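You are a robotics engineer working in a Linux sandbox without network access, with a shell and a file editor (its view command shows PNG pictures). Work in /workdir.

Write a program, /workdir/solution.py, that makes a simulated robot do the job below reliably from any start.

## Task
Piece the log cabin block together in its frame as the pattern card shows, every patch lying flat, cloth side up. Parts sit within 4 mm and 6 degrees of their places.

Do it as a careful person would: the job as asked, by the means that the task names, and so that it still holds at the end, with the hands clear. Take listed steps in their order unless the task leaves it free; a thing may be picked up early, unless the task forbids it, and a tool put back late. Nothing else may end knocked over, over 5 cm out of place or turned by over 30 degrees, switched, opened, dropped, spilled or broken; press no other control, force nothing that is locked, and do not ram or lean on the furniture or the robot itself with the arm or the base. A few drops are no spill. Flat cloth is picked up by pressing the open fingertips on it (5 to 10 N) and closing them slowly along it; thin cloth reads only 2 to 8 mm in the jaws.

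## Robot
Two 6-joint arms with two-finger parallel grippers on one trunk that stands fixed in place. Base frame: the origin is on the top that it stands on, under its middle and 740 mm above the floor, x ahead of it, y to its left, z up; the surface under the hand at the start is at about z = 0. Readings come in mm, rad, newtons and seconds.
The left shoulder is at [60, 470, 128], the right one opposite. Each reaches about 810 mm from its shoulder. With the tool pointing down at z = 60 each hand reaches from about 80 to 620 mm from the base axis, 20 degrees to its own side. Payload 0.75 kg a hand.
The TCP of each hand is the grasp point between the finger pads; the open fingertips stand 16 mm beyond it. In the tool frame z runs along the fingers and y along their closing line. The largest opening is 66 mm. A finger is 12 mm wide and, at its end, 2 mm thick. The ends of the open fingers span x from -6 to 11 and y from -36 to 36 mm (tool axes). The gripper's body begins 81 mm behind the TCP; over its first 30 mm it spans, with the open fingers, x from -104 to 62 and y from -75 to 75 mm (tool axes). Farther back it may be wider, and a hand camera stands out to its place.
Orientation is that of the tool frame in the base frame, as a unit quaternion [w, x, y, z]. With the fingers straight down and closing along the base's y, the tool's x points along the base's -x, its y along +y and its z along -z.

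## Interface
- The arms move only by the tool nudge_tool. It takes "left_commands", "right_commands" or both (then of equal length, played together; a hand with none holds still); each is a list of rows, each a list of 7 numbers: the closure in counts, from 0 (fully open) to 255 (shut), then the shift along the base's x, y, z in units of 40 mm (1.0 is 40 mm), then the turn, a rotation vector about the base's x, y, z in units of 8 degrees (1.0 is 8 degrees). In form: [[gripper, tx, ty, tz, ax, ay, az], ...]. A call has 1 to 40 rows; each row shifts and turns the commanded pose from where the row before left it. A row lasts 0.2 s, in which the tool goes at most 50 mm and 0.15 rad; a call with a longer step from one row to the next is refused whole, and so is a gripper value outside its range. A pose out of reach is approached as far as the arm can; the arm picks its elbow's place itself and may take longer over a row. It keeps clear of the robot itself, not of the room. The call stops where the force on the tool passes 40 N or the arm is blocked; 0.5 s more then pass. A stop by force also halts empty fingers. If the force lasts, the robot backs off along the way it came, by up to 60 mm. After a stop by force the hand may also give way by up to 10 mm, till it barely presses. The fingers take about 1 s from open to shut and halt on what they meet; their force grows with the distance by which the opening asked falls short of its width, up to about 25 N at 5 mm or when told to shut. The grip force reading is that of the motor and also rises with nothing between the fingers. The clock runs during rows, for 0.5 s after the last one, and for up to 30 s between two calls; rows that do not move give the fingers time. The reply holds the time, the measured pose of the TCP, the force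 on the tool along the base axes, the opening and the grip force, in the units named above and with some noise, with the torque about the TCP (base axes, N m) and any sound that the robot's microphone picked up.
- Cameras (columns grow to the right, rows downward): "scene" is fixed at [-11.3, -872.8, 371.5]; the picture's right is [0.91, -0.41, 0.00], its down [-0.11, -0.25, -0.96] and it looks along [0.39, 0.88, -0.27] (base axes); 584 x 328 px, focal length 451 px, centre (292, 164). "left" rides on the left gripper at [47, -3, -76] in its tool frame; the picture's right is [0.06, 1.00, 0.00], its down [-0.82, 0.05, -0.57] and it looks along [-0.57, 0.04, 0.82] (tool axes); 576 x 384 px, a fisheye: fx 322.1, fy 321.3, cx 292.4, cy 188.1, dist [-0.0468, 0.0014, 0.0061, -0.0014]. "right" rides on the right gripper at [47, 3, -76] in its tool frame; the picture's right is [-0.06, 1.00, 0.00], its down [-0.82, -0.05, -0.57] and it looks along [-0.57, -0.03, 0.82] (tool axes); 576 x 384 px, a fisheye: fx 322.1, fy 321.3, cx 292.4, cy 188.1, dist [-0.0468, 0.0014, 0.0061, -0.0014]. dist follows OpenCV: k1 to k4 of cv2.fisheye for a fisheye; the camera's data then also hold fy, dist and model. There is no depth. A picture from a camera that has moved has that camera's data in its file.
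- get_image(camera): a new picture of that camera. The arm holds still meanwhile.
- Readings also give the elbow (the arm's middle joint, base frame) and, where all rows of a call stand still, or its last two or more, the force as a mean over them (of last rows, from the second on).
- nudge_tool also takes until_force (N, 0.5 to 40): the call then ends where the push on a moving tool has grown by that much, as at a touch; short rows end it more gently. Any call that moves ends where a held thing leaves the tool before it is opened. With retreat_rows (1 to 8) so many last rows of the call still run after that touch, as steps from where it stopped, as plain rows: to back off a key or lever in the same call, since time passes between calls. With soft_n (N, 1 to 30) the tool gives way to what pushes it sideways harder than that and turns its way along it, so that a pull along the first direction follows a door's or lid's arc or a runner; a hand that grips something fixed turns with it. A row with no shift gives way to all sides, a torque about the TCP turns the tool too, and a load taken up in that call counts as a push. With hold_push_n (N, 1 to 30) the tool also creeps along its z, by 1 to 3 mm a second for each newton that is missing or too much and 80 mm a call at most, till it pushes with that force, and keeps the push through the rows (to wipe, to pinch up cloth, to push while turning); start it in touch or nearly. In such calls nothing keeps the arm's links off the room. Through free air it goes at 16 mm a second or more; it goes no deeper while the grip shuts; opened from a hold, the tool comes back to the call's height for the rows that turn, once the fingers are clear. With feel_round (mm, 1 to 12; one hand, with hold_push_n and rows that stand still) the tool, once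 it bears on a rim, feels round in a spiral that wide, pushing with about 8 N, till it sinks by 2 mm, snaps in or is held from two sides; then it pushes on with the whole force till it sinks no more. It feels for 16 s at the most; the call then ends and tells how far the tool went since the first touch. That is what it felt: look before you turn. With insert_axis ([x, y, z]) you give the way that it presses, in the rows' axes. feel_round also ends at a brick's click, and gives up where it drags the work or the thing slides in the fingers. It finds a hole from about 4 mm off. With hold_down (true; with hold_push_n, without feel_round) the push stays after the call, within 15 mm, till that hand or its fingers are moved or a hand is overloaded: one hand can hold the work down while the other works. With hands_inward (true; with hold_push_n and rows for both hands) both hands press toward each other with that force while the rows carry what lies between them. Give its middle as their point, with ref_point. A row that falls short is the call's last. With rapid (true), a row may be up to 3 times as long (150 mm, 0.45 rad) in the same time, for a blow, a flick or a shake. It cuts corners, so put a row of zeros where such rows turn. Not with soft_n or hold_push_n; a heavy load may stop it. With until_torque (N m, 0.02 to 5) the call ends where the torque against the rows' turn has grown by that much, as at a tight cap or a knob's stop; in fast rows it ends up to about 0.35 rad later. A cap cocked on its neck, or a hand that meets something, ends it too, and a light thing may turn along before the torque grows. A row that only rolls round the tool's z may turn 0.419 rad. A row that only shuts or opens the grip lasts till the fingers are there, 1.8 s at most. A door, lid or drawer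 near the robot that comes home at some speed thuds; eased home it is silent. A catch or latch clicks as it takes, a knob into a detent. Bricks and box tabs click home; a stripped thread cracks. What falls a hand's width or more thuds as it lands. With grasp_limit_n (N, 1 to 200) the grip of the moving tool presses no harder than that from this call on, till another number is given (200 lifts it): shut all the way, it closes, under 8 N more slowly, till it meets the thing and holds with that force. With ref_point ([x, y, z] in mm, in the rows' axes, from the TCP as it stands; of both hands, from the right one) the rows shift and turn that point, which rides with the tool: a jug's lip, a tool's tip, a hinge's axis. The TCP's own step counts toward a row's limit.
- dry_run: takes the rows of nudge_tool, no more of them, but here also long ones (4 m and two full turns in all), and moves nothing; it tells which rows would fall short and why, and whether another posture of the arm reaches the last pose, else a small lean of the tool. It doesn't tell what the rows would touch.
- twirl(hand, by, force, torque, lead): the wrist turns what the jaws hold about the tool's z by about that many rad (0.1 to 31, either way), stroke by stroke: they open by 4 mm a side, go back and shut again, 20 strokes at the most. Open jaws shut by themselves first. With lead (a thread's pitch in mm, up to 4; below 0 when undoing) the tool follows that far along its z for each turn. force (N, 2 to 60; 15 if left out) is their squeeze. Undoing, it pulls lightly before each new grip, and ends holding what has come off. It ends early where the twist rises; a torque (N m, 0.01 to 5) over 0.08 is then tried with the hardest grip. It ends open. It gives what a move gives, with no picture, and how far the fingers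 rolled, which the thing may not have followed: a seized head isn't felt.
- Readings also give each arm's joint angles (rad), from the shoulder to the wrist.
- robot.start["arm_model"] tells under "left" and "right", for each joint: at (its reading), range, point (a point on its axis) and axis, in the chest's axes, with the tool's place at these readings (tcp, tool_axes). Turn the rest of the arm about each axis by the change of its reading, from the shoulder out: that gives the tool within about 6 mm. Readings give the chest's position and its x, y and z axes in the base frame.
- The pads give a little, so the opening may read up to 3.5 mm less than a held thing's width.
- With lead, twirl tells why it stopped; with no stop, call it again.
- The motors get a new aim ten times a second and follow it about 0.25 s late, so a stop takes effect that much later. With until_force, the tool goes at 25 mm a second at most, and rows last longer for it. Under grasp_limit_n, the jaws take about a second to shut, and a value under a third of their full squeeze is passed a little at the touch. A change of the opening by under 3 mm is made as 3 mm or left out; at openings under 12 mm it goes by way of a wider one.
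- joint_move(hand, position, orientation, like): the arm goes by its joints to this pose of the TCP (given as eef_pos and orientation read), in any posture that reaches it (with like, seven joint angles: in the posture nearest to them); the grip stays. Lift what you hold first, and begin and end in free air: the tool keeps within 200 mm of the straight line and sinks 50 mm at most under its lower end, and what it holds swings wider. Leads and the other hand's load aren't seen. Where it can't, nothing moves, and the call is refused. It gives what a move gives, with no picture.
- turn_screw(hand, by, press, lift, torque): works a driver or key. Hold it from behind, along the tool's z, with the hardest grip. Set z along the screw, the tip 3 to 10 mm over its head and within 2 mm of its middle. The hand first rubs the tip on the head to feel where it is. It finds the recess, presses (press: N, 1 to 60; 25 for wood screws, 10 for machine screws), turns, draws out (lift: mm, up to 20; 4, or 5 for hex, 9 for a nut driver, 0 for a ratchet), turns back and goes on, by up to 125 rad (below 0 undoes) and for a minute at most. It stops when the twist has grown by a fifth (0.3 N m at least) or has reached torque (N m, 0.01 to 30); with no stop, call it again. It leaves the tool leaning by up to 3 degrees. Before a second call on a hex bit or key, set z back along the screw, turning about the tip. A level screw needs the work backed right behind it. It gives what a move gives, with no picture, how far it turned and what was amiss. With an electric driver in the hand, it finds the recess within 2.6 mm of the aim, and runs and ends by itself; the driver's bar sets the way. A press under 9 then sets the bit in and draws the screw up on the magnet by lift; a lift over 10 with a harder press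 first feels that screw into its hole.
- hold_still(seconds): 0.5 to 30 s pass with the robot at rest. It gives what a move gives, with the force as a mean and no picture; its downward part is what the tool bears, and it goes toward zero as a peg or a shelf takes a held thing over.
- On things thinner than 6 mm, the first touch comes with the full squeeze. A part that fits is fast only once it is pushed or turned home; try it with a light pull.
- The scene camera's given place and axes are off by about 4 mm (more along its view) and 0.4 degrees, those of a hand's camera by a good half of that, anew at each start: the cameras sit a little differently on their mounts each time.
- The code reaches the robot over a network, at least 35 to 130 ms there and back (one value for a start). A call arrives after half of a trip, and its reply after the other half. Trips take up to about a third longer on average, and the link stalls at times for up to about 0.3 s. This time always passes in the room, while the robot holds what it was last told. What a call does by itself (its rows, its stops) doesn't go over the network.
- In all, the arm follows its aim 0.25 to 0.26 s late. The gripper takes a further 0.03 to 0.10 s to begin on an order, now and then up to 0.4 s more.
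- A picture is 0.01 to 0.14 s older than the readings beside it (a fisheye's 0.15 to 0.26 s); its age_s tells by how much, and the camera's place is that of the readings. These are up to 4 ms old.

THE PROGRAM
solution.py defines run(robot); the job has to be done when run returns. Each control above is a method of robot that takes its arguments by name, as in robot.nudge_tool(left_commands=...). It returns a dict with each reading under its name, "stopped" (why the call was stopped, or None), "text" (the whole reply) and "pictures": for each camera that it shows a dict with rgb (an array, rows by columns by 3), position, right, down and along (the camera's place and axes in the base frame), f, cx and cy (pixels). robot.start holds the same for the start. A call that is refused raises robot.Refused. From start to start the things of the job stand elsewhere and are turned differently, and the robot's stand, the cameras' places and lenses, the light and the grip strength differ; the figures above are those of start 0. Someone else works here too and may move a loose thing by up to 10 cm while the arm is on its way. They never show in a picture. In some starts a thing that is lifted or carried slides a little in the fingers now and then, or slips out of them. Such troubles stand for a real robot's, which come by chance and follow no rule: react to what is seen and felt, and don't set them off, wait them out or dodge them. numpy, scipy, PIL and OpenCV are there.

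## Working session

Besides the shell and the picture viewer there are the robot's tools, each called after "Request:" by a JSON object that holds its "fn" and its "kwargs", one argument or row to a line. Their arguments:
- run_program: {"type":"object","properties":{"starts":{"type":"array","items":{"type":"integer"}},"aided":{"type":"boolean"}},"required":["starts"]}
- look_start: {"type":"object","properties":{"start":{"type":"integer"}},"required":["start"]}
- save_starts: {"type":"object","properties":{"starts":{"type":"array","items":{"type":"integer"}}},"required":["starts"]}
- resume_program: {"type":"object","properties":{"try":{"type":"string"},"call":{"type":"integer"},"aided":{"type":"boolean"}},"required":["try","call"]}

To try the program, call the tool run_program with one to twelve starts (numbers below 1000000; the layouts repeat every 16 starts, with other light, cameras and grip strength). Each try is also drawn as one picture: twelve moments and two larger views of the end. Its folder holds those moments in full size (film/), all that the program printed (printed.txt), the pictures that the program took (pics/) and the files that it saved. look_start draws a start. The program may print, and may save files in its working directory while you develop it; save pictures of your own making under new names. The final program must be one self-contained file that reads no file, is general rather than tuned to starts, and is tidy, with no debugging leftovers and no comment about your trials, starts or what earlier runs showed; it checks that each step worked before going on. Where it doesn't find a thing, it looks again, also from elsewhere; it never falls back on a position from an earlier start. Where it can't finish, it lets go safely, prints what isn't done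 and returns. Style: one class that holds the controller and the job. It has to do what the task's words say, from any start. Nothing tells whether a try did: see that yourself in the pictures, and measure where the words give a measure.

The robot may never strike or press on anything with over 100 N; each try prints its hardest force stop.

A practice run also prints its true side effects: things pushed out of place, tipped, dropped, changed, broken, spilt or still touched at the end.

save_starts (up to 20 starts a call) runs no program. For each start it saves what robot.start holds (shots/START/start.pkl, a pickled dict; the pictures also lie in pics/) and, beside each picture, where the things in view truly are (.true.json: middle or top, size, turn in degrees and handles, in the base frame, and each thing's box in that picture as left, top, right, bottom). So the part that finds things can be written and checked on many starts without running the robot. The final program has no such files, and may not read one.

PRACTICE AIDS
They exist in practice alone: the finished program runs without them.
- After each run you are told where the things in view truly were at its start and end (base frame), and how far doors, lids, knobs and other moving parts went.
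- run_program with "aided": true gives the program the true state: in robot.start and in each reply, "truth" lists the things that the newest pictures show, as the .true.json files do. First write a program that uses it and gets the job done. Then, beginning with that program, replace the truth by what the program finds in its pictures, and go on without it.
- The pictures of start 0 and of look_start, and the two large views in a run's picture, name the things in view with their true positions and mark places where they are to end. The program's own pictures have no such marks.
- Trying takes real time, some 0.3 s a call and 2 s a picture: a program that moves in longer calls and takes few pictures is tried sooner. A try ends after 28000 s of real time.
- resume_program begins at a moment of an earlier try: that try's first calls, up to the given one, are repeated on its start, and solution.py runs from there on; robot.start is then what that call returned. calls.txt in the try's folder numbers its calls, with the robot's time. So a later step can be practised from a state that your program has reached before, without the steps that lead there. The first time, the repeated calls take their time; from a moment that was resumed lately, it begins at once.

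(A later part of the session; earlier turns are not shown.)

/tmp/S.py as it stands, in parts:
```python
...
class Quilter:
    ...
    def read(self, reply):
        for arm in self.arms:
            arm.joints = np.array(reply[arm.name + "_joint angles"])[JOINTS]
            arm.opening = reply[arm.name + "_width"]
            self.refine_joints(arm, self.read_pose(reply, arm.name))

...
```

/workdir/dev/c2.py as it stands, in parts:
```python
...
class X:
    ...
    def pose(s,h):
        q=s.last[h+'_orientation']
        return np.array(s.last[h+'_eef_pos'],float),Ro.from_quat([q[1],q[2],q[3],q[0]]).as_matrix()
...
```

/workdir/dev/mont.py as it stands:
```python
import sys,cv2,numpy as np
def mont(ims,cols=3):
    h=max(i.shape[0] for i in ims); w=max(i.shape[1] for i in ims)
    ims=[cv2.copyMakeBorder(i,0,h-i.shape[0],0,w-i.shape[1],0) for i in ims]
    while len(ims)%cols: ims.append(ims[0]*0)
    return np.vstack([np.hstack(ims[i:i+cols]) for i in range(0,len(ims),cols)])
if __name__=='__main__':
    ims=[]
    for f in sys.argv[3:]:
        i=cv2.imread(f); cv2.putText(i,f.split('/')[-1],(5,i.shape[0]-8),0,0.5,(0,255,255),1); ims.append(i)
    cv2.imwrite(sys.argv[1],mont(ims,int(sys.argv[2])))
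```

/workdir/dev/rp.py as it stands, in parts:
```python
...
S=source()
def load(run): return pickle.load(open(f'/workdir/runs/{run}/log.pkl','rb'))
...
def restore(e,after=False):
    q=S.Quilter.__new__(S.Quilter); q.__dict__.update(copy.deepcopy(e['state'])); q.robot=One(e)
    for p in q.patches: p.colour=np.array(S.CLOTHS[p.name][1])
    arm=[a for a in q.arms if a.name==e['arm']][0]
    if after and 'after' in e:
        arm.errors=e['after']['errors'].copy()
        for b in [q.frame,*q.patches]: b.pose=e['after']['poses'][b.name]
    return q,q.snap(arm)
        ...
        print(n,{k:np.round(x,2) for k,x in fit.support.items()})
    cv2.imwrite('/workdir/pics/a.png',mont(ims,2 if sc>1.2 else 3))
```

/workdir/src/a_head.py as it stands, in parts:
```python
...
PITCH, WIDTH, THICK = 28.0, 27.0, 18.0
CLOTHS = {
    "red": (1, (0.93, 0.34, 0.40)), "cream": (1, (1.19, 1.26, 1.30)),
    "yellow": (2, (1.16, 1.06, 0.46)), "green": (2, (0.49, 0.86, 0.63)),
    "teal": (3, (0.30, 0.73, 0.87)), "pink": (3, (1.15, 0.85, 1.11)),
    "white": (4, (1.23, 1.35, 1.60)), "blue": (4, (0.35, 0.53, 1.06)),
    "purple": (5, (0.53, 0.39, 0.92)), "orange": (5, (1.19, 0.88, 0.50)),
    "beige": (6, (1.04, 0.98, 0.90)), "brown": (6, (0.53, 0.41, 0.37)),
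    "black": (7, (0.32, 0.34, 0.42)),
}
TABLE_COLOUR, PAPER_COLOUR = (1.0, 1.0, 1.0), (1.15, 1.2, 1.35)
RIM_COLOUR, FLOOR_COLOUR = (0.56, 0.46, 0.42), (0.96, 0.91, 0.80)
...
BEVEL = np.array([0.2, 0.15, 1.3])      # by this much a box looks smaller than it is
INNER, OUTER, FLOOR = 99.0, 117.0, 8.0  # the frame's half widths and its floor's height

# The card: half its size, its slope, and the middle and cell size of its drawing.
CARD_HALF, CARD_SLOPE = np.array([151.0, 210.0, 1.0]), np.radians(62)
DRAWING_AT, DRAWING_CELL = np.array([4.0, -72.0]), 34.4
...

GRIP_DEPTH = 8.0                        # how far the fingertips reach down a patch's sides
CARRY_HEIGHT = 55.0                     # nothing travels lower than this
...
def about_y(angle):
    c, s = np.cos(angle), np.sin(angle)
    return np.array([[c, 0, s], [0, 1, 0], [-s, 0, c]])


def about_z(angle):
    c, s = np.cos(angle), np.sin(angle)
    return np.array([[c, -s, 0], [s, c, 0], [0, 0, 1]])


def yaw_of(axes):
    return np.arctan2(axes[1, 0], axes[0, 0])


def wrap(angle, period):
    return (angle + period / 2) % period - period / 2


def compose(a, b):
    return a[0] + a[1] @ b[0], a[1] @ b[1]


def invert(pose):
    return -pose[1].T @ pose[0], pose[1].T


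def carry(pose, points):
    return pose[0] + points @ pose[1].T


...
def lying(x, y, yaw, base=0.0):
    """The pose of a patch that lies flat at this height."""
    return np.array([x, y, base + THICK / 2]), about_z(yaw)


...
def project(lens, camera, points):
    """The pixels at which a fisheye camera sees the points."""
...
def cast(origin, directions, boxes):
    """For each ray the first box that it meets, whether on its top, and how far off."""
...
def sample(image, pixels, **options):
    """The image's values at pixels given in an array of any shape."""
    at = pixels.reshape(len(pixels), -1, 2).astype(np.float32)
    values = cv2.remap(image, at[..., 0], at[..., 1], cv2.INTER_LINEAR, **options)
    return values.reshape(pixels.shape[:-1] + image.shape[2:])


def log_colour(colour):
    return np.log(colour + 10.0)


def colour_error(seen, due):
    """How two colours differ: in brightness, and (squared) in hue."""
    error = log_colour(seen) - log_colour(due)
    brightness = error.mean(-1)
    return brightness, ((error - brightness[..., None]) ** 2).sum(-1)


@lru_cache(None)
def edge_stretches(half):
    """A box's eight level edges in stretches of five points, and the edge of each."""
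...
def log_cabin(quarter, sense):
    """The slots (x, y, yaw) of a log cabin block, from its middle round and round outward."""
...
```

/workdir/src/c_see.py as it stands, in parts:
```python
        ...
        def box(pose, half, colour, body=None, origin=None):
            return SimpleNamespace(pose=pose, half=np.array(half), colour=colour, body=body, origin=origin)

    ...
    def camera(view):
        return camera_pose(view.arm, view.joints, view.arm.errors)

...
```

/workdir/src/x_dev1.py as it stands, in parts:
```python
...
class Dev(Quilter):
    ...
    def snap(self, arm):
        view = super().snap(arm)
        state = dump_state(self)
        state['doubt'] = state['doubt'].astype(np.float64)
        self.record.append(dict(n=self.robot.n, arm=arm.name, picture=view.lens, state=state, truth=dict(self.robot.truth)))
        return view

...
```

```bash
cd /workdir/dev; cat > t16.py <<'E'
# palette statistics from the survey views
from rp import *
import collections
runs=sorted(r.split('/')[-1] for r in glob.glob('/workdir/runs/00[89]_*'))
acc=collections.defaultdict(list); card=collections.defaultdict(list)
slots=dict(zip(S.ORDER,S.log_cabin(3,1)))
for run in runs:
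    L=load(run)[:17]; tabs=[]
    for e in L:
        q,v=restore(e,True); cam=q.camera(v); tabs.append(v.table)
        for p in q.patches:
            t=L[-1]['truth'][p.name]; pose=(np.array(t['centre']),S.about_z(np.radians(t['yaw'])))
            pts=np.array([(x,y,8) for x in np.arange(-p.half[0]+5,p.half[0]-4,3) for y in (-8,-4,0,4,8)])
            w=S.carry(pose,pts); px=S.project(v.lens,cam,w)
            if S.sample(v.hidden,px,borderValue=1).any() or np.linalg.norm(pose[0][:2]-cam[0][:2])>1.1*cam[0][2]: continue
            acc[p.name].append((S.log_colour(S.sample(v.image,px).mean(0))-S.log_colour(np.minimum(p.colour*v.table,255)),S.sample(v.image,px).mean(0)/v.table,v.table.max()))
        if e['n']==11:
            for p in q.patches:
                x,y,yaw=slots[p.name]; pts=np.array([(a,b,0) for a in np.arange(-p.half[0]+8,p.half[0]-7,3) for b in (-4,0,4)])
                w=S.carry((np.array([x,y,0]),S.about_z(yaw)),pts)*S.DRAWING_CELL/28+[*S.DRAWING_AT,0]; px=S.project(v.lens,cam,S.carry(q.card,w)); ok=S.sample(v.hidden,px,borderValue=1)==0
                if ok.any(): card[p.name].append(S.log_colour(S.sample(v.image,px)[ok].mean(0))-S.log_colour(np.minimum(p.colour*v.table,255)))
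    tabs=np.array(tabs); print(run,tabs[:9].min(0).round(),tabs[:9].max(0).round(),tabs[9:].min(0).round(),tabs[9:].max(0).round())
for n,a in acc.items():
    d=np.array([x[0] for x in a]); b=d.mean(1); h=d-b[:,None]; r=np.array([x[1] for x in a if x[2]<200])
    c=np.array(card[n]); cb=c.mean(1); ch=c-cb[:,None]
    print(n.ljust(7),len(a),'ratio',np.median(r,0),'b %.2f+-%.2f'%(b.mean(),b.std()),'hue',h.mean(0),'rms %.2f max %.2f'%(np.sqrt((h**2).sum(1).mean()),np.sqrt((h**2).sum(1).max())),'| card b %.2f+-%.2f'%(cb.mean(),cb.std()),ch.mean(0),'max %.2f'%np.sqrt((ch**2).sum(1).max()))
E
time python3 t16.py
```

```text
008_start2 [150. 121.  89.] [182. 149. 113.] [150. 128.  95.] [175. 149. 114.]
008_start4 [150. 131. 101.] [187. 166. 130.] [154. 133. 104.] [196. 171. 135.]
008_start5 [176. 155. 124.] [216. 191. 155.] [208. 186. 147.] [236. 211. 167.]
008_start7 [135. 117.  91.] [161. 143. 116.] [148. 128. 101.] [199. 172. 136.]
009_start17 [164. 141. 108.] [185. 160. 126.] [158. 144. 121.] [187. 170. 143.]
009_start19 [169. 146. 114.] [200. 174. 139.] [177. 152. 121.] [196. 167. 135.]
009_start22 [170. 141. 105.] [238. 197. 154.] [158. 146. 118.] [196. 180. 145.]
009_start24 [157. 143. 115.] [174. 158. 131.] [157. 144. 120.] [196. 179. 148.]
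009_start25 [198. 173. 135.] [254. 225. 181.] [184. 152. 112.] [210. 175. 132.]
009_start26 [154. 137. 107.] [182. 162. 132.] [146. 131. 104.] [166. 149. 119.]
009_start27 [182. 150. 115.] [204. 171. 133.] [152. 131. 101.] [192. 163. 127.]
009_start28 [142. 130. 100.] [164. 150. 117.] [137. 122.  95.] [174. 155. 123.]
009_start29 [156. 144. 120.] [186. 173. 149.] [140. 126. 104.] [198. 178. 146.]
009_start30 [166. 146. 118.] [202. 177. 143.] [169. 150. 120.] [186. 165. 133.]
009_start31 [211. 182. 140.] [253. 216. 167.] [180. 153. 112.] [212. 181. 135.]
cream   49 ratio [1.29 1.34 1.37] b 0.07+-0.10 hue [ 0.01 -0.   -0.01] rms 0.03 max 0.13 | card b 0.09+-0.04 [ 0.01 -0.   -0.01] max 0.05
red     51 ratio [0.97 0.36 0.42] b 0.04+-0.06 hue [-0.    0.01 -0.  ] rms 0.02 max 0.11 | card b 0.13+-0.04 [-0.  0. -0.] max 0.03
pink    27 ratio [1.25 0.94 1.25] b 0.06+-0.09 hue [-0.01 -0.    0.02] rms 0.03 max 0.06 | card b 0.14+-0.04 [-0.02 -0.01  0.03] max 0.09
white   56 ratio [1.33 1.47 1.75] b 0.06+-0.10 hue [-0.01 -0.    0.01] rms 0.03 max 0.09 | card b 0.06+-0.05 [-0.   -0.01  0.01] max 0.03
yellow  44 ratio [1.21 1.12 0.48] b 0.01+-0.07 hue [ 0.01  0.02 -0.02] rms 0.04 max 0.08 | card b 0.12+-0.04 [ 0.    0.02 -0.02] max 0.08
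purple  21 ratio [0.56 0.41 0.98] b 0.02+-0.09 hue [-0.   -0.01  0.01] rms 0.02 max 0.05 | card b 0.10+-0.04 [-0.   -0.01  0.01] max 0.04
beige   21 ratio [1.07 1.01 0.92] b 0.02+-0.05 hue [-0.  0. -0.] rms 0.01 max 0.02 | card b 0.09+-0.05 [-0.  0.  0.] max 0.03
blue    30 ratio [0.33 0.52 1.06] b -0.01+-0.10 hue [-0.03  0.    0.03] rms 0.05 max 0.08 | card b 0.05+-0.05 [-0.03 -0.    0.03] max 0.08
black   24 ratio [0.33 0.35 0.43] b 0.03+-0.08 hue [-0. -0.  0.] rms 0.01 max 0.04 | card b 0.12+-0.04 [ 0. -0.  0.] max 0.02
green   39 ratio [0.44 0.79 0.57] b -0.08+-0.09 hue [-0.01  0.    0.  ] rms 0.02 max 0.03 | card b -0.04+-0.05 [-0.01  0.    0.  ] max 0.03
teal    37 ratio [0.31 0.78 0.95] b 0.05+-0.10 hue [-0.02 -0.    0.02] rms 0.04 max 0.08 | card b 0.08+-0.05 [-0.03 -0.    0.03] max 0.07
orange  30 ratio [1.33 0.97 0.6 ] b 0.14+-0.08 hue [-0.04 -0.03  0.07] rms 0.12 max 0.39 | card b 0.12+-0.04 [-0.02 -0.03  0.05] max 0.12
brown   35 ratio [0.62 0.48 0.44] b 0.12+-0.11 hue [ 0.01 -0.01 -0.01] rms 0.02 max 0.04 | card b 0.07+-0.05 [ 0.01 -0.01 -0.01] max 0.03
real	0m4.838s
user	0m4.786s
sys	0m0.206s
```

```bash
cd /workdir/src; python3 - <<'E'
s=open('a_head.py').read()
a=s.index('CLOTHS = {'); b=s.index('TABLE_COLOUR')
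s=s[:a]+'''CLOTHS = {
    "red": (1, (0.97, 0.36, 0.42)), "cream": (1, (1.27, 1.33, 1.36)),
    "yellow": (2, (1.20, 1.11, 0.48)), "green": (2, (0.46, 0.82, 0.60)),
    "teal": (3, (0.31, 0.78, 0.95)), "pink": (3, (1.23, 0.93, 1.22)),
    "white": (4, (1.31, 1.45, 1.72)), "blue": (4, (0.33, 0.52, 1.06)),
    "purple": (5, (0.56, 0.41, 0.98)), "orange": (5, (1.30, 0.95, 0.57)),
    "beige": (6, (1.07, 1.01, 0.92)), "brown": (6, (0.60, 0.46, 0.43)),
    "black": (7, (0.33, 0.35, 0.43)),
}
'''+s[b:]
s=s.replace('''@lru_cache(None)
def edge_stretches''','''def unlikeness(seen, colour):
    """From 0 to 1: how little what is seen is like a colour, in dimmer or brighter light."""
    misfits = []
    for light in (0.6, 0.8, 1.0, 1.25):
        brightness, hue = colour_error(seen, np.minimum(light * colour, 255).astype(np.float32))
        misfits.append(hue / 0.07 ** 2 + (brightness / 0.15) ** 2 + (np.log(light) / 0.4) ** 2)
    return 1 - 1 / (1 + np.min(misfits, axis=0) / 4)


def moved_by(image, columns, rows=0):
    """The image with each pixel taken from so many columns and rows farther on."""
    return np.roll(image, (-rows, -columns), (0, 1))


@lru_cache(None)
def edge_stretches''')
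s=s.replace('''GRIP_DEPTH = 8.0 ''','''GRAIN, SPAN = PITCH / 10, 320           # a picture laid out on a plane: pixel size and side
GRIP_DEPTH = 8.0 ''')
open('a_head.py','w').write(s)
E
cat > d_find.py <<'E'

    # ----------------------------------------------------------------- finding

    def overhead(self, view, height, yaws):
        """The picture laid out on a level plane, turned by each yaw: places, colours, which are seen."""
        camera = self.camera(view)
        grid = np.indices((SPAN, SPAN))[::-1].transpose(1, 2, 0) - (SPAN - 1) / 2
        places = np.dstack([camera[0][:2] + GRAIN * grid, np.full((SPAN, SPAN), height)])
        pixels = project(view.lens, camera, places)
        seen = sample(view.hidden, pixels, borderValue=1) == 0
        seen &= GRAIN * np.linalg.norm(grid, axis=-1) < min(1.4 * (camera[0][2] - height), GRAIN * SPAN / 2)
        if self.card is not None:
            card = SimpleNamespace(pose=self.card, half=CARD_HALF + [8, 8, 0])
            seen[seen] = cast(camera[0], places[seen] - camera[0], [card])[2] > 1
        colours = sample(cv2.GaussianBlur(view.image, (0, 0), 0.7), pixels)
        for yaw in yaws:
            source = grid @ about_z(yaw)[:2, :2].T + (SPAN - 1) / 2
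            yield (yaw, sample(places[..., :2].astype(np.float32), source), sample(colours, source),
                   sample(seen.astype(np.float32), source) > 0.99)

    def sight_frame(self, view):
        """The pose at which a square of dark bars stands out best."""
        best = (0, None)
        bar, middle = round((OUTER - INNER) / GRAIN), round((OUTER + INNER) / 2 / GRAIN)
        for yaw, places, colours, seen in self.overhead(view, THICK, np.radians(range(-45, 45, 3))):
            light, bars = log_colour(colours).mean(-1), 0
            for across in ((bar + 3, 0), (0, bar + 3)):
                beside = np.minimum(moved_by(light, *across), moved_by(light, *np.negative(across)))
                ridge = cv2.blur(np.clip(beside - light, 0, 0.4) / 0.4 * seen, (3, 3))
                ridge = cv2.blur(ridge, (1, 2 * middle) if across[0] else (2 * middle, 1))
                for side in (-middle, middle):
                    bars = bars + np.sqrt(np.abs(moved_by(ridge, *side * np.sign(across)))) / 4
            if bars.max() > best[0]:
                best = bars.max(), (np.r_[places.reshape(-1, 2)[bars.argmax()], 0], about_z(yaw))
        return best

    def sight_patches(self, view, patches, height=THICK):
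        """Note for each patch the place in a picture that is most like its top, and how unlike."""
        best = {patch.name: (np.inf, None) for patch in patches}
        for yaw, places, colours, seen in self.overhead(view, height - BEVEL[2], np.radians(range(0, 180, 4))):
            seen = cv2.erode(seen.astype(np.uint8), np.ones((11, 11), np.uint8)) > 0
            inner = cv2.blur(colours, (7, 7))
            blunt = []
            for band, across in (((9, 1), (0, 1)), ((1, 7), (1, 0))):
                mean = log_colour(cv2.blur(colours, band))
                step = np.linalg.norm(moved_by(mean, *across) - moved_by(mean, *np.negative(across)), axis=-1)
                blunt.append(np.exp(-step / 0.12))
            sides = moved_by(blunt[0], 0, 5) + moved_by(blunt[0], 0, -5)
            ends = [np.where(seen, moved_by(blunt[1], side), 0.8) for side in (-5, 5)]
            for patch in patches:
                cells = np.full(seen.shape, 1.5, np.float32)
                cells[seen] = 2 * unlikeness(inner[seen], patch.colour * view.table) + 0.6 * sides[seen]
                middles = range(5 - 5 * patch.cells, 5 * patch.cells, 10)
                cost = (sum(moved_by(cells, middle) for middle in middles) / patch.cells
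                        + 0.5 * (moved_by(ends[0], middles[0]) + moved_by(ends[1], middles[-1])))
                if cost.min() < best[patch.name][0]:
                    place = places.reshape(-1, 2)[cost.argmin()]
                    best[patch.name] = cost.min(), lying(*place, yaw, height - THICK)
        return best

    def sight_card(self, view, feet):
        """Among cards standing at these places (x, y, yaw), the one most like a log cabin block."""
        camera, image = self.camera(view), cv2.blur(view.image, (7, 7))
        cells = np.array(list(itertools.product(range(-3, 4), range(-3, 4), (0,))))
        points = cells * DRAWING_CELL + np.r_[DRAWING_AT, 0]
        cards = [compose((np.array([x, y, 0]), about_z(yaw) @ about_y(-CARD_SLOPE)), (CARD_HALF * [1, 0, 0], np.eye(3)))
                 for x, y, yaw in feet]
        pixels = project(view.lens, camera, np.array([carry(card, points) for card in cards]))
        hidden = sample(view.hidden, pixels, borderValue=1) > 0
        costs = np.array([np.where(hidden, 0.6, sample(unlikeness(image, patch.colour * view.table), pixels))
                          for patch in self.patches])
        best = SimpleNamespace(cost=np.inf)
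        for quarter, sense in itertools.product(range(4), (-1, 1)):
            slots = log_cabin(quarter, sense)
            covers = [(np.abs((cells * PITCH - [x, y, 0]) @ about_z(yaw)) < patch.half).all(1)
                      for (x, y, yaw), patch in zip(slots, self.patches)]
            fits = costs @ np.transpose(covers)
            twins = [np.flatnonzero([patch.cells == length for patch in self.patches]) for length in range(1, 8)]
            choices = [np.array([fits[order, :, twin].sum(0) for order in (twin, twin[::-1])]) for twin in twins]
            total = sum(choice.min(0) for choice in choices) / len(cells)
            i = total.argmin()
            if total[i] < best.cost:
                order = np.concatenate([twin[::1 - 2 * choice[:, i].argmin()] for twin, choice in zip(twins, choices)])
                best = SimpleNamespace(cost=total[i], foot=feet[i], card=cards[i], hidden=hidden[i].sum(),
                                       slots=[slots[k] for k in order])
        return best
E
cd ../dev; cat > t17.py <<'E'
from rp import *
import time,itertools
runs=sorted(r.split('/')[-1] for r in glob.glob('/workdir/runs/00[89]_*'))
true=dict(zip(S.ORDER,S.log_cabin(3,1)))
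for run in runs:
    L=load(run)[:17]; out=run[4:]
    for i in (0,9):
        e=L[i]; q,v=restore(e); F=q.frame.pose; q.frame.pose=None; q.card=None
        for p in q.patches: p.pose=None
        v=q.snap(v.arm); t=time.time(); sc,pose=q.sight_frame(v); t=time.time()-t
        cam0=q.camera(v); q2,v2=restore(e,True); 
        d=S.project(v.lens,cam0,pose[0]+[0,0,17])-S.project(v.lens,q2.camera(v2),q2.frame.pose[0]+[0,0,17])
        out+=' | fr %.2f d %s px %s %.1f'%(sc,(pose[0]-F[0])[:2].round(),d.round(),np.degrees(S.yaw_of(pose[1])))
    e=L[4]; q,v=restore(e,True); C=q.card; q.card=None; v.table=restore(L[3],True)[1].table
    t=time.time(); b=q.sight_card(v,list(itertools.product(range(450,700,12),range(-200,201,12),np.radians(range(-20,21,8)))))
    c1=b.cost
    b=q.sight_card(v,b.foot+np.array(list(itertools.product(range(-15,16,3),range(-15,16,3),np.radians(range(-8,9,2))))))
    ok=all(np.allclose(s,true[p.name]) for s,p in zip(b.slots,q.patches))
    print(out,'| card %.2f %.2f hid %d'%(c1,b.cost,b.hidden),(b.card[0]-C[0]).round(),'%.0f'%np.degrees(S.yaw_of(b.card[1])-S.yaw_of(C[1])),ok,'%.1fs'%(time.time()-t))
E
time python3 t17.py
```

```text
start2 | fr 0.80 d [-6. -3.] px [ 5. -4.] -3.0 | fr 0.82 d [ 1. -5.] px [-1. -1.] 0.0 | card 0.22 0.20 hid 12 [-12.  13.   0.] 4 True 1.1s
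start4 | fr 0.79 d [-7. 11.] px [ 1. -4.] 0.0 | fr 0.81 d [ 16. -11.] px [-2. -2.] 0.0 | card 0.14 0.13 hid 8 [-9. 11.  0.] 0 True 1.1s
start5 | fr 0.77 d [-24.  12.] px [ 1. -7.] -3.0 | fr 0.81 d [ 5. -2.] px [-2. -6.] 0.0 | card 0.19 0.18 hid 6 [-11.   6.   0.] 5 True 1.1s
start7 | fr 0.81 d [10. 30.] px [ 4. -4.] 0.0 | fr 0.82 d [-24.  11.] px [ 4. -2.] 0.0 | card 0.25 0.23 hid 14 [8. 7. 0.] 2 True 1.1s
start17 | fr 0.70 d [ 3. 24.] px [ 2. -4.] 0.0 | fr 0.74 d [-16. -11.] px [-1. -5.] 6.0 | card 0.18 0.18 hid 11 [-9. 15.  0.] -2 True 1.1s
start19 | fr 0.80 d [-5.  4.] px [ 2. -3.] -6.0 | fr 0.82 d [  9. -15.] px [-3. -3.] 0.0 | card 0.11 0.11 hid 2 [ 5. -6.  0.] 0 True 1.1s
start22 | fr 0.71 d [-15.  21.] px [ 2. -5.] -3.0 | fr 0.77 d [ 3. -5.] px [ 1. -0.] 0.0 | card 0.15 0.14 hid 6 [9. 6. 0.] 0 True 1.1s
start24 | fr 0.79 d [10. 23.] px [ 5. -3.] -6.0 | fr 0.78 d [ 13. -30.] px [-2. -4.] 0.0 | card 0.07 0.05 hid 1 [ 3. -9.  0.] 1 True 1.1s
start25 | fr 0.68 d [-3. 16.] px [-0. -1.] 0.0 | fr 0.67 d [-19.   3.] px [8. 3.] 9.0 | card 0.19 0.18 hid 7 [  4. -11.   0.] -1 True 1.1s
start26 | fr 0.80 d [3. 3.] px [ 5. -5.] -3.0 | fr 0.82 d [-8.  5.] px [ 1. -3.] 0.0 | card 0.11 0.10 hid 3 [-13.   7.   0.] 3 True 1.1s
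start27 | fr 0.80 d [-5. 11.] px [ 5. -7.] 0.0 | fr 0.70 d [-10. -14.] px [ 4. -3.] 0.0 | card 0.10 0.09 hid 3 [-13.   9.   0.] 2 True 1.1s
start28 | fr 0.68 d [-5. 27.] px [ 4. -5.] 0.0 | fr 0.71 d [-11.  -6.] px [-0. -5.] 0.0 | card 0.08 0.07 hid 2 [ -1. -12.   0.] 3 True 1.1s
start29 | fr 0.77 d [-8. 11.] px [ 0. -2.] -3.0 | fr 0.77 d [ 1. -3.] px [-2. -2.] 0.0 | card 0.12 0.11 hid 3 [-9. -8.  0.] 3 True 1.0s
start30 | fr 0.77 d [-8. 22.] px [ 2. -3.] -3.0 | fr 0.74 d [  6. -21.] px [-1. -3.] 0.0 | card 0.06 0.06 hid 0 [-9.  1.  0.] 1 True 1.0s
start31 | fr 0.83 d [-2.  7.] px [ 7. -6.] 0.0 | fr 0.81 d [ 11. -17.] px [-1. -2.] 0.0 | card 0.07 0.07 hid 0 [-2.  5.  0.] 2 True 1.1s
real	0m23.152s
user	0m25.896s
sys	0m0.842s
```

```bash
cd /workdir/src; python3 - <<'E'
s=open('d_find.py').read()
s=s.replace('''        cells = np.array(list(itertools.product(range(-3, 4), range(-3, 4), (0,))))
''','''        across = np.add.outer(range(-3, 4), (-0.33, 0.33)).ravel()
        cells = np.array(list(itertools.product(across, across, (0,))))
''').replace("fits = costs @ np.transpose(covers)","fits = costs @ np.array(covers, np.float32).T").replace("hidden=hidden[i].sum()","hidden=hidden[i].mean()")
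open('d_find.py','w').write(s)
E
cd ../dev; sed -i 's/for i in (0,9):/for i in ():/; s/hid %d/hid %.2f/' t17.py; python3 t17.py; cat > t18.py <<'E'
from rp import *
import time,itertools
runs=sorted(r.split('/')[-1] for r in glob.glob('/workdir/runs/00[89]_*'))
k=int(sys.argv[1]); res={}
for run in runs[k::2]:
    L=load(run)[:17]; T=L[-1]['truth']; res[run]=[]
    for i in (0,5,6,7,8,9,13,14,15,16):
        e=L[i]; q,v=restore(e,True)
        for p in q.patches: p.pose=None
        v=q.snap(v.arm); t=time.time(); b=q.sight_patches(v,q.patches); t=time.time()-t
        for p in q.patches:
            c,pose=b[p.name]; d=pose[0][:2]-T[p.name]['centre'][:2]; dy=S.wrap(np.degrees(S.yaw_of(pose[1]))-T[p.name]['yaw'],90 if p.cells==1 else 180)
            res[run].append((i,p.name,c,np.linalg.norm(d),dy,pose[0]))
pickle.dump(res,open(f'/tmp/r{k}.pkl','wb')); print(t)
E
cat > t19.py <<'E'
import pickle,numpy as np
R={**pickle.load(open('/tmp/r0.pkl','rb')),**pickle.load(open('/tmp/r1.pkl','rb'))}
names="red cream yellow green teal pink white blue purple orange beige brown black".split()
print(' '*11,*[n.ljust(12) for n in names])
for run in sorted(R):
    out=[]
    for n in names:
        a=[r for r in R[run] if r[1]==n]; good=[r for r in a if r[3]<20]; bad=[r for r in a if r[3]>=20]
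        g=min(good,key=lambda r:r[2]) if good else (0,0,9.99,0,0); b=min(bad,key=lambda r:r[2]) if bad else (0,0,9.99)
        out.append(('%3d/%3d %d,%d%s'%(100*g[2],100*b[2],g[3],abs(g[4]),'!' if b[2]<g[2]+0.1 else '')).ljust(12))
    print(run[4:].ljust(11),*out)
E
time (OMP_NUM_THREADS=1 python3 t18.py 0 & OMP_NUM_THREADS=1 python3 t18.py 1; wait); python3 t19.py
```

```text
start2 | card 0.38 0.31 hid 0.34 [-6.  1.  0.] 2 True 1.3s
start4 | card 0.34 0.21 hid 0.20 [-3.  2.  0.] 0 True 1.2s
start5 | card 0.35 0.26 hid 0.20 [ 1. -2.  0.] -1 True 1.3s
start7 | card 0.39 0.32 hid 0.34 [-5.  2.  0.] -0 True 1.2s
start17 | card 0.35 0.31 hid 0.27 [-0.  2.  0.] 0 True 1.2s
start19 | card 0.30 0.22 hid 0.05 [-4.  2.  0.] 2 True 1.2s
start22 | card 0.33 0.24 hid 0.17 [-5.  2.  0.] 2 True 1.2s
start24 | card 0.19 0.17 hid 0.05 [-3. -0.  0.] 1 True 1.2s
start25 | card 0.33 0.27 hid 0.15 [-2. -2.  0.] -1 True 1.2s
start26 | card 0.28 0.21 hid 0.08 [-3.  2.  0.] 1 True 1.2s
start27 | card 0.26 0.22 hid 0.10 [-4.  3.  0.] -0 True 1.2s
start28 | card 0.26 0.14 hid 0.06 [-4.  1.  0.] 1 True 1.2s
start29 | card 0.20 0.18 hid 0.09 [-3.  2.  0.] 1 True 1.2s
start30 | card 0.28 0.19 hid 0.01 [-3. -2.  0.] 1 True 1.2s
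start31 | card 0.29 0.22 hid 0.00 [-8.  2.  0.] 2 True 1.2s
3.7587428092956543
3.505054473876953
            red          cream        yellow       green        teal         pink         white        blue         purple       orange       beige        brown        black       
start2        1/188 4,7    3/ 72 0,3   25/177 4,1    8/180 2,1    4/192 1,3   19/136 1,1   15/124 2,1   23/186 5,0   10/189 0,1   25/182 1,1   64/ 67 1,0!  15/ 56 3,2    3/ 81 2,1 
start4        1/188 4,1    4/ 37 1,2   13/154 1,8   11/178 2,2    3/193 3,1   19/158 1,0   20/104 0,1    7/155 2,1    3/178 1,1   32/174 0,2  100/ 62 1,0!   6/ 64 1,0    5/ 82 7,1 
start5       15/194 0,7   10/ 31 0,4   14/190 2,4    7/184 3,3    3/197 2,1   14/ 88 0,1   11/117 2,1    3/192 1,1    9/179 1,2  106/177 0,1   78/ 67 3,1!  15/ 78 3,3   12/ 88 2,1 
start7        2/190 1,1    1/ 69 0,2   14/185 3,2    3/177 2,1   18/184 1,3   28/156 1,0   12/110 1,0   94/192 10,2  16/187 4,2   17/185 3,0   52/ 68 1,2   23/ 59 1,2   10/ 86 3,1 
start17       4/194 2,1   22/ 33 1,2   10/193 1,2   14/179 1,2    6/163 1,0   24/148 1,1    6/109 0,1   20/194 3,3   10/186 2,1   32/178 2,1   59/ 63 2,2!  13/ 61 3,2   18/ 55 2,1 
start19       2/192 2,1    2/ 50 1,8   11/179 1,2    5/182 2,1    2/187 1,0   44/154 0,0    4/116 1,0   55/167 5,1   73/179 5,1   22/175 2,1   52/ 70 1,0   22/ 69 3,2    7/ 86 2,2 
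start22      16/184 1,11  22/ 37 1,0   14/190 0,1    5/180 3,4    1/193 3,0  999/139 0,0!  14/122 1,0    7/190 3,2    5/176 0,1   71/169 2,1   62/ 66 0,1!  12/ 62 4,2   19/ 64 1,1 
start24      10/185 1,3    3/ 71 1,3   10/176 1,6    1/180 3,1    7/191 1,1   58/159 2,14  17/137 2,1   96/188 11,0  17/170 1,1   18/174 1,2   60/ 67 0,0!  22/ 65 4,1    8/ 44 2,2 
start25      22/187 4,2    4/ 47 2,2   10/175 2,1   20/183 2,1   17/193 2,0   23/132 1,0   19/141 1,1    9/189 2,0   15/185 1,0   47/172 1,0   44/ 66 2,1    6/ 67 2,0   12/ 93 3,2 
start26       1/188 2,6    2/ 47 3,13  17/176 3,3   10/180 1,2    6/191 3,1   17/160 1,2   12/111 1,0    3/192 0,2    8/184 0,0   42/186 4,4   48/ 63 4,1    7/ 73 2,0   15/ 86 0,1 
start27       5/190 1,7    5/ 58 0,1    7/181 0,2    5/178 0,2    8/192 3,3   21/163 0,2    6/113 2,1    9/185 1,1    8/163 0,1   19/175 0,2  999/ 59 0,0!   8/ 60 1,2   17/ 73 4,0 
start28       2/191 0,2   16/ 64 1,2   20/176 0,9   18/181 7,1    6/195 0,2   77/142 13,10  17/124 1,0  153/159 6,8!  15/187 1,1   18/175 0,2   32/ 67 2,0   10/ 68 1,1   11/ 42 1,2 
start29       4/190 1,13   9/ 34 2,5   20/180 0,5   21/180 4,2    7/192 1,0   75/151 7,7    9/123 2,1    8/192 0,2    8/163 1,0   39/165 2,1  999/ 64 0,0!  13/ 62 1,1   26/ 47 3,0 
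start30       0/187 2,6   43/ 41 0,0!  12/188 3,2    7/185 1,0   11/193 2,1   13/163 3,0    3/127 0,2    4/193 0,1   25/179 1,1   15/171 1,1   96/ 60 2,5!  21/ 68 1,2   16/ 77 2,2 
start31       6/188 0,1    2/ 52 1,1    9/187 2,3    3/180 3,1   15/194 1,2   18/117 1,1   24/132 0,1   18/196 2,2   15/162 0,0   71/175 2,2   70/ 69 1,2!  22/ 71 3,2   11/ 97 2,1 
real	4m29.261s
user	8m25.314s
sys	0m0.443s
```

```bash
cd /workdir/dev; cat > t20.py <<'E'
from rp import *
R={**pickle.load(open('/tmp/r0.pkl','rb')),**pickle.load(open('/tmp/r1.pkl','rb'))}
ims=[]
def crop(run,r):
    e=load(run)[r[0]]; q,v=restore(e,True); u=S.project(v.lens,q.camera(v),r[5]+[0,0,8]).round().astype(int)
    im=cv2.copyMakeBorder(e['picture']['rgb'][...,::-1],100,100,100,100,0)[u[1]:u[1]+200,u[0]:u[0]+200].copy()
    cv2.circle(im,(100,100),3,(255,0,255),1); cv2.putText(im,'%s %s %.2f'%(run[9:],r[1],r[2]),(3,194),0,0.5,(0,255,255),1); ims.append(im)
for n,good in (('cream',0),('beige',0),('beige',1),('black',0)):
    for run in ['008_start4','008_start5','009_start17','009_start22','009_start24','009_start28','009_start30','009_start31']:
        crop(run,min([r for r in R[run] if r[1]==n and (r[3]<20)==good],key=lambda r:r[2]))
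cv2.imwrite('/workdir/pics/a.png',mont(ims,8))
E
python3 t20.py
```

```text
(no output)
```

View /workdir/pics/a.png

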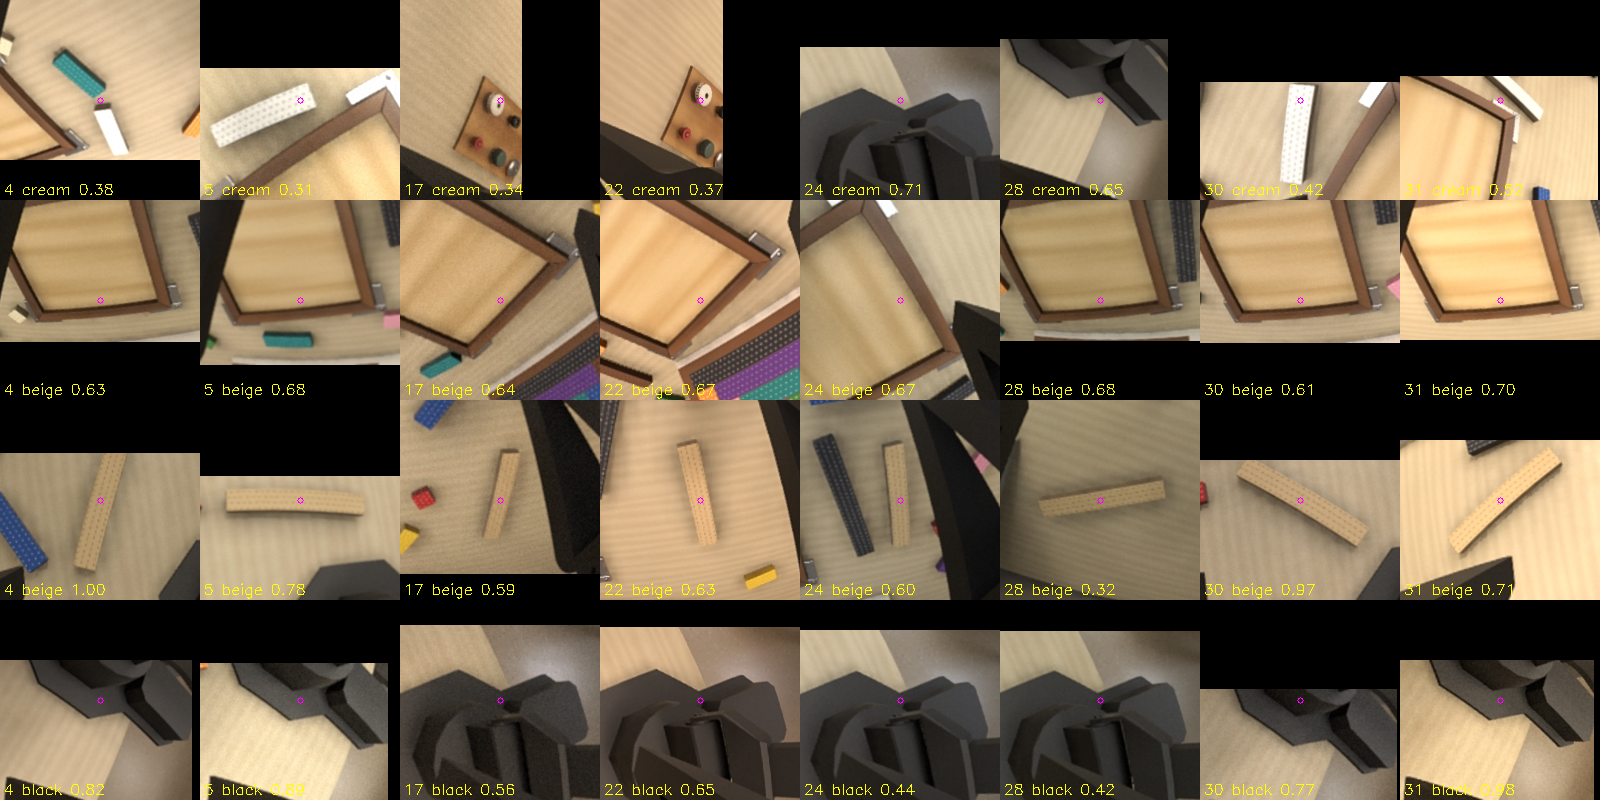

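```bash
cd /workdir/src; python3 - <<'E'
s=open('a_head.py').read()
s=s.replace('''@lru_cache(None)
def edge_stretches''','''def turned(image, yaw):
    """A laid-out picture in axes turned by this yaw."""
    matrix = cv2.getRotationMatrix2D(((SPAN - 1) / 2,) * 2, float(np.degrees(yaw)), 1)
    return cv2.warpAffine(image.astype(np.float32), matrix, (SPAN, SPAN))


@lru_cache(None)
def edge_stretches''')
open('a_head.py','w').write(s)
s=open('d_find.py').read()
a=s.index('    def overhead'); b=s.index('    def sight_card')
s=s[:a]+'''    def overhead(self, view, height):
        """The picture laid out on a level plane: its places, their colours and which are in sight."""
        camera = self.camera(view)
        grid = GRAIN * (np.indices((SPAN, SPAN))[::-1].transpose(1, 2, 0) - (SPAN - 1) / 2)
        places = np.dstack([camera[0][:2] + grid, np.full((SPAN, SPAN), height)])
        pixels = project(view.lens, camera, places)
        seen = sample(view.hidden, pixels, borderValue=1) == 0
        seen &= np.linalg.norm(grid, axis=-1) < min(1.4 * (camera[0][2] - height), GRAIN * SPAN / 2)
        return places, sample(cv2.GaussianBlur(view.image, (0, 0), 0.7), pixels), seen

    def sight_frame(self, view):
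        """How well a square of dark bars stands out in a picture, and its pose."""
        places, colours, seen = self.overhead(view, THICK)
        beside, middle = round((OUTER - INNER) / GRAIN) + 3, round((OUTER + INNER) / 2 / GRAIN)
        sightings = []
        for yaw in np.radians(range(-45, 45, 3)):
            light, score = turned(log_colour(colours).mean(-1), yaw), 0
            for across in np.eye(2, dtype=int):
                ridge = np.minimum(moved_by(light, *beside * across), moved_by(light, *-beside * across)) - light
                ridge = np.clip(ridge / 0.4, 0, 1) * turned(seen, yaw)
                bars = np.sqrt(np.abs(cv2.blur(ridge, tuple(np.where(across, 3, 2 * middle).tolist()))))
                score = score + (moved_by(bars, *middle * across) + moved_by(bars, *-middle * across)) / 4
            place = turned(places, yaw).reshape(-1, 3)[score.argmax()]
            sightings.append((score.max(), (place * [1.0, 1, 0], about_z(yaw))))
        return min(sightings, key=lambda sighting: -sighting[0])

    def taken(self, view, places, colours):
        """From 0 to 1: how surely these places show a known thing, or have no room for a patch."""
        origin, boxes = self.camera(view)[0], self.boxes()
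        first, _, distance = cast(origin, places - origin, boxes)
        due = np.array([box.colour for box in boxes])[first] * view.table
        standing = np.array([box.body is not None and box.colour is not FLOOR_COLOUR for box in boxes])[first]
        x, y = np.abs(carry(invert(self.frame.pose), places)[:, :2]).T
        bracket = (np.minimum(x, y) > BRACKET[0]) & (np.maximum(x, y) > OUTER) & (np.maximum(x, y) < BRACKET[1])
        foot = np.min([np.hypot(*(places - arm.shoulder)[:, :2].T) for arm in self.arms], axis=0) < FOOT
        no_room = (distance < 1 + 12 / (origin[2] - places[:, 2])) | foot | (np.abs(places[:, 1]) > TABLE_REACH)
        return np.max([no_room, 0.5 * standing * (1 - unlikeness(colours, due)), 0.3 * bracket], axis=0)

    def sight_patches(self, view, patches, height):
        """For each patch, how unlike its top the likeliest place at this height is, and the pose."""
        places, colours, seen = self.overhead(view, height - BEVEL[2])
        seen = cv2.erode(seen.astype(np.uint8), cv2.getStructuringElement(cv2.MORPH_ELLIPSE, (11, 11))) > 0
        inner = cv2.blur(colours, (6, 6))[seen]
        wrong = np.zeros((len(patches), SPAN, SPAN), np.float32)
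        if seen.any():
            wrong[:, seen] = 2 * np.maximum([unlikeness(inner, patch.colour * view.table) for patch in patches],
                                            self.taken(view, places[seen], inner))
        best = [(np.inf, None)] * len(patches)
        for yaw in np.radians(range(0, 180, 4)):
            image, visible, steps = turned(colours, yaw), turned(seen, yaw) > 0.99, []
            for band, across in (((9, 1), (0, 1)), ((1, 7), (1, 0))):
                mean = log_colour(cv2.blur(image, band))
                step = moved_by(mean, *across) - moved_by(mean, *np.negative(across))
                steps.append(np.sqrt(np.einsum("ijc,ijc->ij", step, step)))
            for i, patch in enumerate(patches):
                due = float(np.clip(0.5 * np.linalg.norm(np.log(patch.colour)), 0.06, 0.12))
                side, end = (cv2.exp(step / -due) for step in steps)
                cells = turned(wrong[i], yaw) + 0.6 * (moved_by(side, 0, 5) + moved_by(side, 0, -5))
                cells[~visible] = 1.5
                middles = range(5 - 5 * patch.cells, 5 * patch.cells, 10)
                cost = sum(moved_by(cells, middle) for middle in middles) / patch.cells
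                for middle, outward in ((middles[0], -5), (middles[-1], 5)):
                    cost += moved_by(np.where(visible, 0.5 * moved_by(end, outward), 0.4), middle)
                if cost.min() < best[i][0]:
                    x, y, _ = turned(places, yaw).reshape(-1, 3)[cost.argmin()]
                    best[i] = cost.min(), lying(x, y, yaw, height - THICK)
        return best

'''+s[b:]
open('d_find.py','w').write(s)
s=open('a_head.py').read()
s=s.replace('''# The card: half''','''BRACKET = (55.0, 140.0)                 # its corner brackets lie between these half widths
FOOT, TABLE_REACH = 110.0, 680.0        # the radius of an arm's foot; how far aside patches are sought

# The card: half''').replace("floor's height\n\nBRACKET","floor's height\nBRACKET")
open('a_head.py','w').write(s)
E
cd ../dev; sed -i 's/b=q.sight_patches(v,q.patches)/b=dict(zip([p.name for p in q.patches],q.sight_patches(v,q.patches,18)))/' t18.py;  time (OMP_NUM_THREADS=1 python3 t18.py 0 & OMP_NUM_THREADS=1 python3 t18.py 1; wait); python3 t19.py; sed -i 's/for i in ():/for i in (0,9):/' t17.py; python3 t17.py | head -3
```

```text
0.8879637718200684
0.6862068176269531
            red          cream        yellow       green        teal         pink         white        blue         purple       orange       beige        brown        black       
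start2        2/186 6,7    3/ 43 0,3   28/173 1,1    6/181 2,1    7/192 3,1   18/133 1,1   15/113 1,3   28/180 4,0   11/180 0,1   23/160 1,1   33/ 85 1,0   15/148 3,2    3/ 91 2,1 
start4        1/190 3,5    5/ 41 1,2   16/155 1,0   10/181 2,2    2/189 2,1   19/161 1,0   20/116 2,1    8/155 3,1    4/178 1,1   34/179 0,2  999/ 61 0,0!   5/ 94 6,0    7/100 1,1 
start5       14/194 1,2    9/ 26 0,4   13/190 2,0    8/184 3,1    1/191 2,1   14/ 88 0,1   11/120 2,1    3/185 1,1    8/181 1,2  106/180 2,1   47/ 79 3,1   16/152 1,3   10/ 90 2,1 
start7        2/189 2,11   2/ 53 0,2   17/184 3,2    3/176 2,1   20/191 1,3   27/161 1,0   11/108 1,0   58/177 11,6   8/183 3,2   18/181 3,0   20/ 70 1,2    9/153 9,2    5/ 94 8,1 
start17       4/194 1,9   22/ 44 1,2   11/192 1,2   15/178 2,2    5/160 1,4   25/164 1,1    6/119 0,1   20/192 2,1   11/151 2,1   29/177 2,1   19/ 80 2,2   13/160 3,2   18/ 89 2,1 
start19       1/193 4,7    2/ 49 0,0   12/180 3,2    5/182 2,1    2/144 1,0   45/156 0,0    4/130 1,0   40/161 2,1   28/179 3,5   19/183 3,1   21/ 84 1,0   23/172 3,2    5/ 89 2,2 
start22      15/185 1,11  22/ 40 1,0   16/172 2,3    5/182 3,4    1/190 4,0  153/143 14,10!  14/115 1,0    3/189 4,2    6/177 0,1   70/177 2,1   32/ 76 0,1   12/152 4,2   19/ 88 1,1 
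start24      12/185 1,3    4/ 55 1,7   11/155 3,2    1/177 3,1    6/191 1,1   56/158 2,14  17/134 2,1   89/183 9,0   17/180 1,1   17/183 1,2   33/ 79 0,0   23/139 4,1    9/ 84 5,2 
start25      26/187 4,2    4/ 47 1,6   12/176 2,1   19/178 2,1   13/193 2,0   23/132 1,0   20/139 1,1   10/166 2,0   13/185 1,0   48/171 1,0   14/ 84 2,1    8/165 4,4   12/ 97 3,2 
start26       3/187 0,8    1/ 25 1,3   22/174 1,1   12/178 1,2    8/148 3,1   18/162 1,2   12/133 1,0    3/192 0,2   10/186 0,0   27/184 4,0   18/ 87 1,1    8/161 2,0   17/ 75 0,1 
start27       4/191 0,3    5/ 42 0,1    9/180 0,2    4/179 1,2    5/192 1,1   21/163 0,2    5/126 1,1    9/191 1,1    9/147 0,1   19/162 2,2   43/ 75 2,2    9/143 1,2   17/ 93 4,0 
start28       3/192 0,2   15/ 53 1,6   20/173 2,1   14/182 3,3    6/194 0,2   40/120 11,2  16/116 1,0  143/157 13,8  17/187 1,1   17/185 0,2   10/ 78 2,0   10/112 4,1   10/ 92 1,2 
start29       3/190 1,13   7/ 50 2,5   22/180 0,5   21/182 3,2    6/188 2,0   34/163 6,1    8/122 0,1    8/184 1,2    8/163 1,0   38/162 2,1  999/ 78 0,0!  14/152 1,1   23/ 87 3,0 
start30       1/186 3,0   41/ 38 0,0!  20/186 2,6    3/185 3,0   11/190 5,1   12/162 3,0    2/136 0,2    3/185 0,1   24/183 1,1   16/180 1,1   25/ 82 1,1   19/138 1,2   16/ 94 2,2 
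start31       4/189 2,15   2/ 44 1,1   10/187 2,3    3/178 3,1   14/189 1,2   18/117 1,1   23/140 0,1   17/191 3,2   16/145 0,0   68/176 0,2   31/ 88 1,2   21/153 5,2   11/ 94 1,1 
start2 | fr 0.81 d [-6. -3.] px [ 5. -4.] -3.0 | fr 0.82 d [ 1. -5.] px [-1. -1.] 0.0 | card 0.38 0.31 hid 0.34 [-6.  1.  0.] 2 True 1.1s
start4 | fr 0.79 d [-7. 11.] px [ 1. -4.] 0.0 | fr 0.81 d [ 16. -11.] px [-2. -2.] 0.0 | card 0.34 0.21 hid 0.20 [-3.  2.  0.] 0 True 1.1s
start5 | fr 0.77 d [-24.  12.] px [ 1. -7.] -3.0 | fr 0.81 d [ 5. -2.] px [-2. -6.] 0.0 | card 0.35 0.26 hid 0.20 [ 1. -2.  0.] -1 True 1.2s
real	1m9.626s
user	2m11.535s
sys	0m1.996s
```

```bash
cd /workdir; ls src; wc -l src/*; sed -n 1,200p src/d_find.py | tail -40; grep -n "BRACKET\|FOOT\|GRAIN" src/a_head.py
```

```text
a_head.py
b_arm.py
c_see.py
d_find.py
e_job.py
x_dev1.py
x_run1.py
  341 src/a_head.py
  203 src/b_arm.py
  226 src/c_see.py
   98 src/d_find.py
  176 src/e_job.py
  100 src/x_dev1.py
   59 src/x_run1.py
 1203 total
                due = float(np.clip(0.5 * np.linalg.norm(np.log(patch.colour)), 0.06, 0.12))
                side, end = (cv2.exp(step / -due) for step in steps)
                cells = turned(wrong[i], yaw) + 0.6 * (moved_by(side, 0, 5) + moved_by(side, 0, -5))
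                cells[~visible] = 1.5
                middles = range(5 - 5 * patch.cells, 5 * patch.cells, 10)
                cost = sum(moved_by(cells, middle) for middle in middles) / patch.cells
                for middle, outward in ((middles[0], -5), (middles[-1], 5)):
                    cost += moved_by(np.where(visible, 0.5 * moved_by(end, outward), 0.4), middle)
                if cost.min() < best[i][0]:
                    x, y, _ = turned(places, yaw).reshape(-1, 3)[cost.argmin()]
                    best[i] = cost.min(), lying(x, y, yaw, height - THICK)
        return best

    def sight_card(self, view, feet):
        """Among cards standing at these places (x, y, yaw), the one most like a log cabin block."""
        camera, image = self.camera(view), cv2.blur(view.image, (7, 7))
        across = np.add.outer(range(-3, 4), (-0.33, 0.33)).ravel()
        cells = np.array(list(itertools.product(across, across, (0,))))
        points = cells * DRAWING_CELL + np.r_[DRAWING_AT, 0]
        cards = [compose((np.array([x, y, 0]), about_z(yaw) @ about_y(-CARD_SLOPE)), (CARD_HALF * [1, 0, 0], np.eye(3)))
                 for x, y, yaw in feet]
        pixels = project(view.lens, camera, np.array([carry(card, points) for card in cards]))
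        hidden = sample(view.hidden, pixels, borderValue=1) > 0
        costs = np.array([np.where(hidden, 0.6, sample(unlikeness(image, patch.colour * view.table), pixels))
                          for patch in self.patches])
        best = SimpleNamespace(cost=np.inf)
        for quarter, sense in itertools.product(range(4), (-1, 1)):
            slots = log_cabin(quarter, sense)
            covers = [(np.abs((cells * PITCH - [x, y, 0]) @ about_z(yaw)) < patch.half).all(1)
                      for (x, y, yaw), patch in zip(slots, self.patches)]
            fits = costs @ np.array(covers, np.float32).T
            twins = [np.flatnonzero([patch.cells == length for patch in self.patches]) for length in range(1, 8)]
            choices = [np.array([fits[order, :, twin].sum(0) for order in (twin, twin[::-1])]) for twin in twins]
            total = sum(choice.min(0) for choice in choices) / len(cells)
            i = total.argmin()
            if total[i] < best.cost:
                order = np.concatenate([twin[::1 - 2 * choice[:, i].argmin()] for twin, choice in zip(twins, choices)])
                best = SimpleNamespace(cost=total[i], foot=feet[i], card=cards[i], hidden=hidden[i].mean(),
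                                       slots=[slots[k] for k in order])
        return best
35:BRACKET = (55.0, 140.0)                 # its corner brackets lie between these half widths
36:FOOT, TABLE_REACH = 110.0, 680.0        # the radius of an arm's foot; how far aside patches are sought
69:GRAIN, SPAN = PITCH / 10, 320           # a picture laid out on a plane: pixel size and side
```

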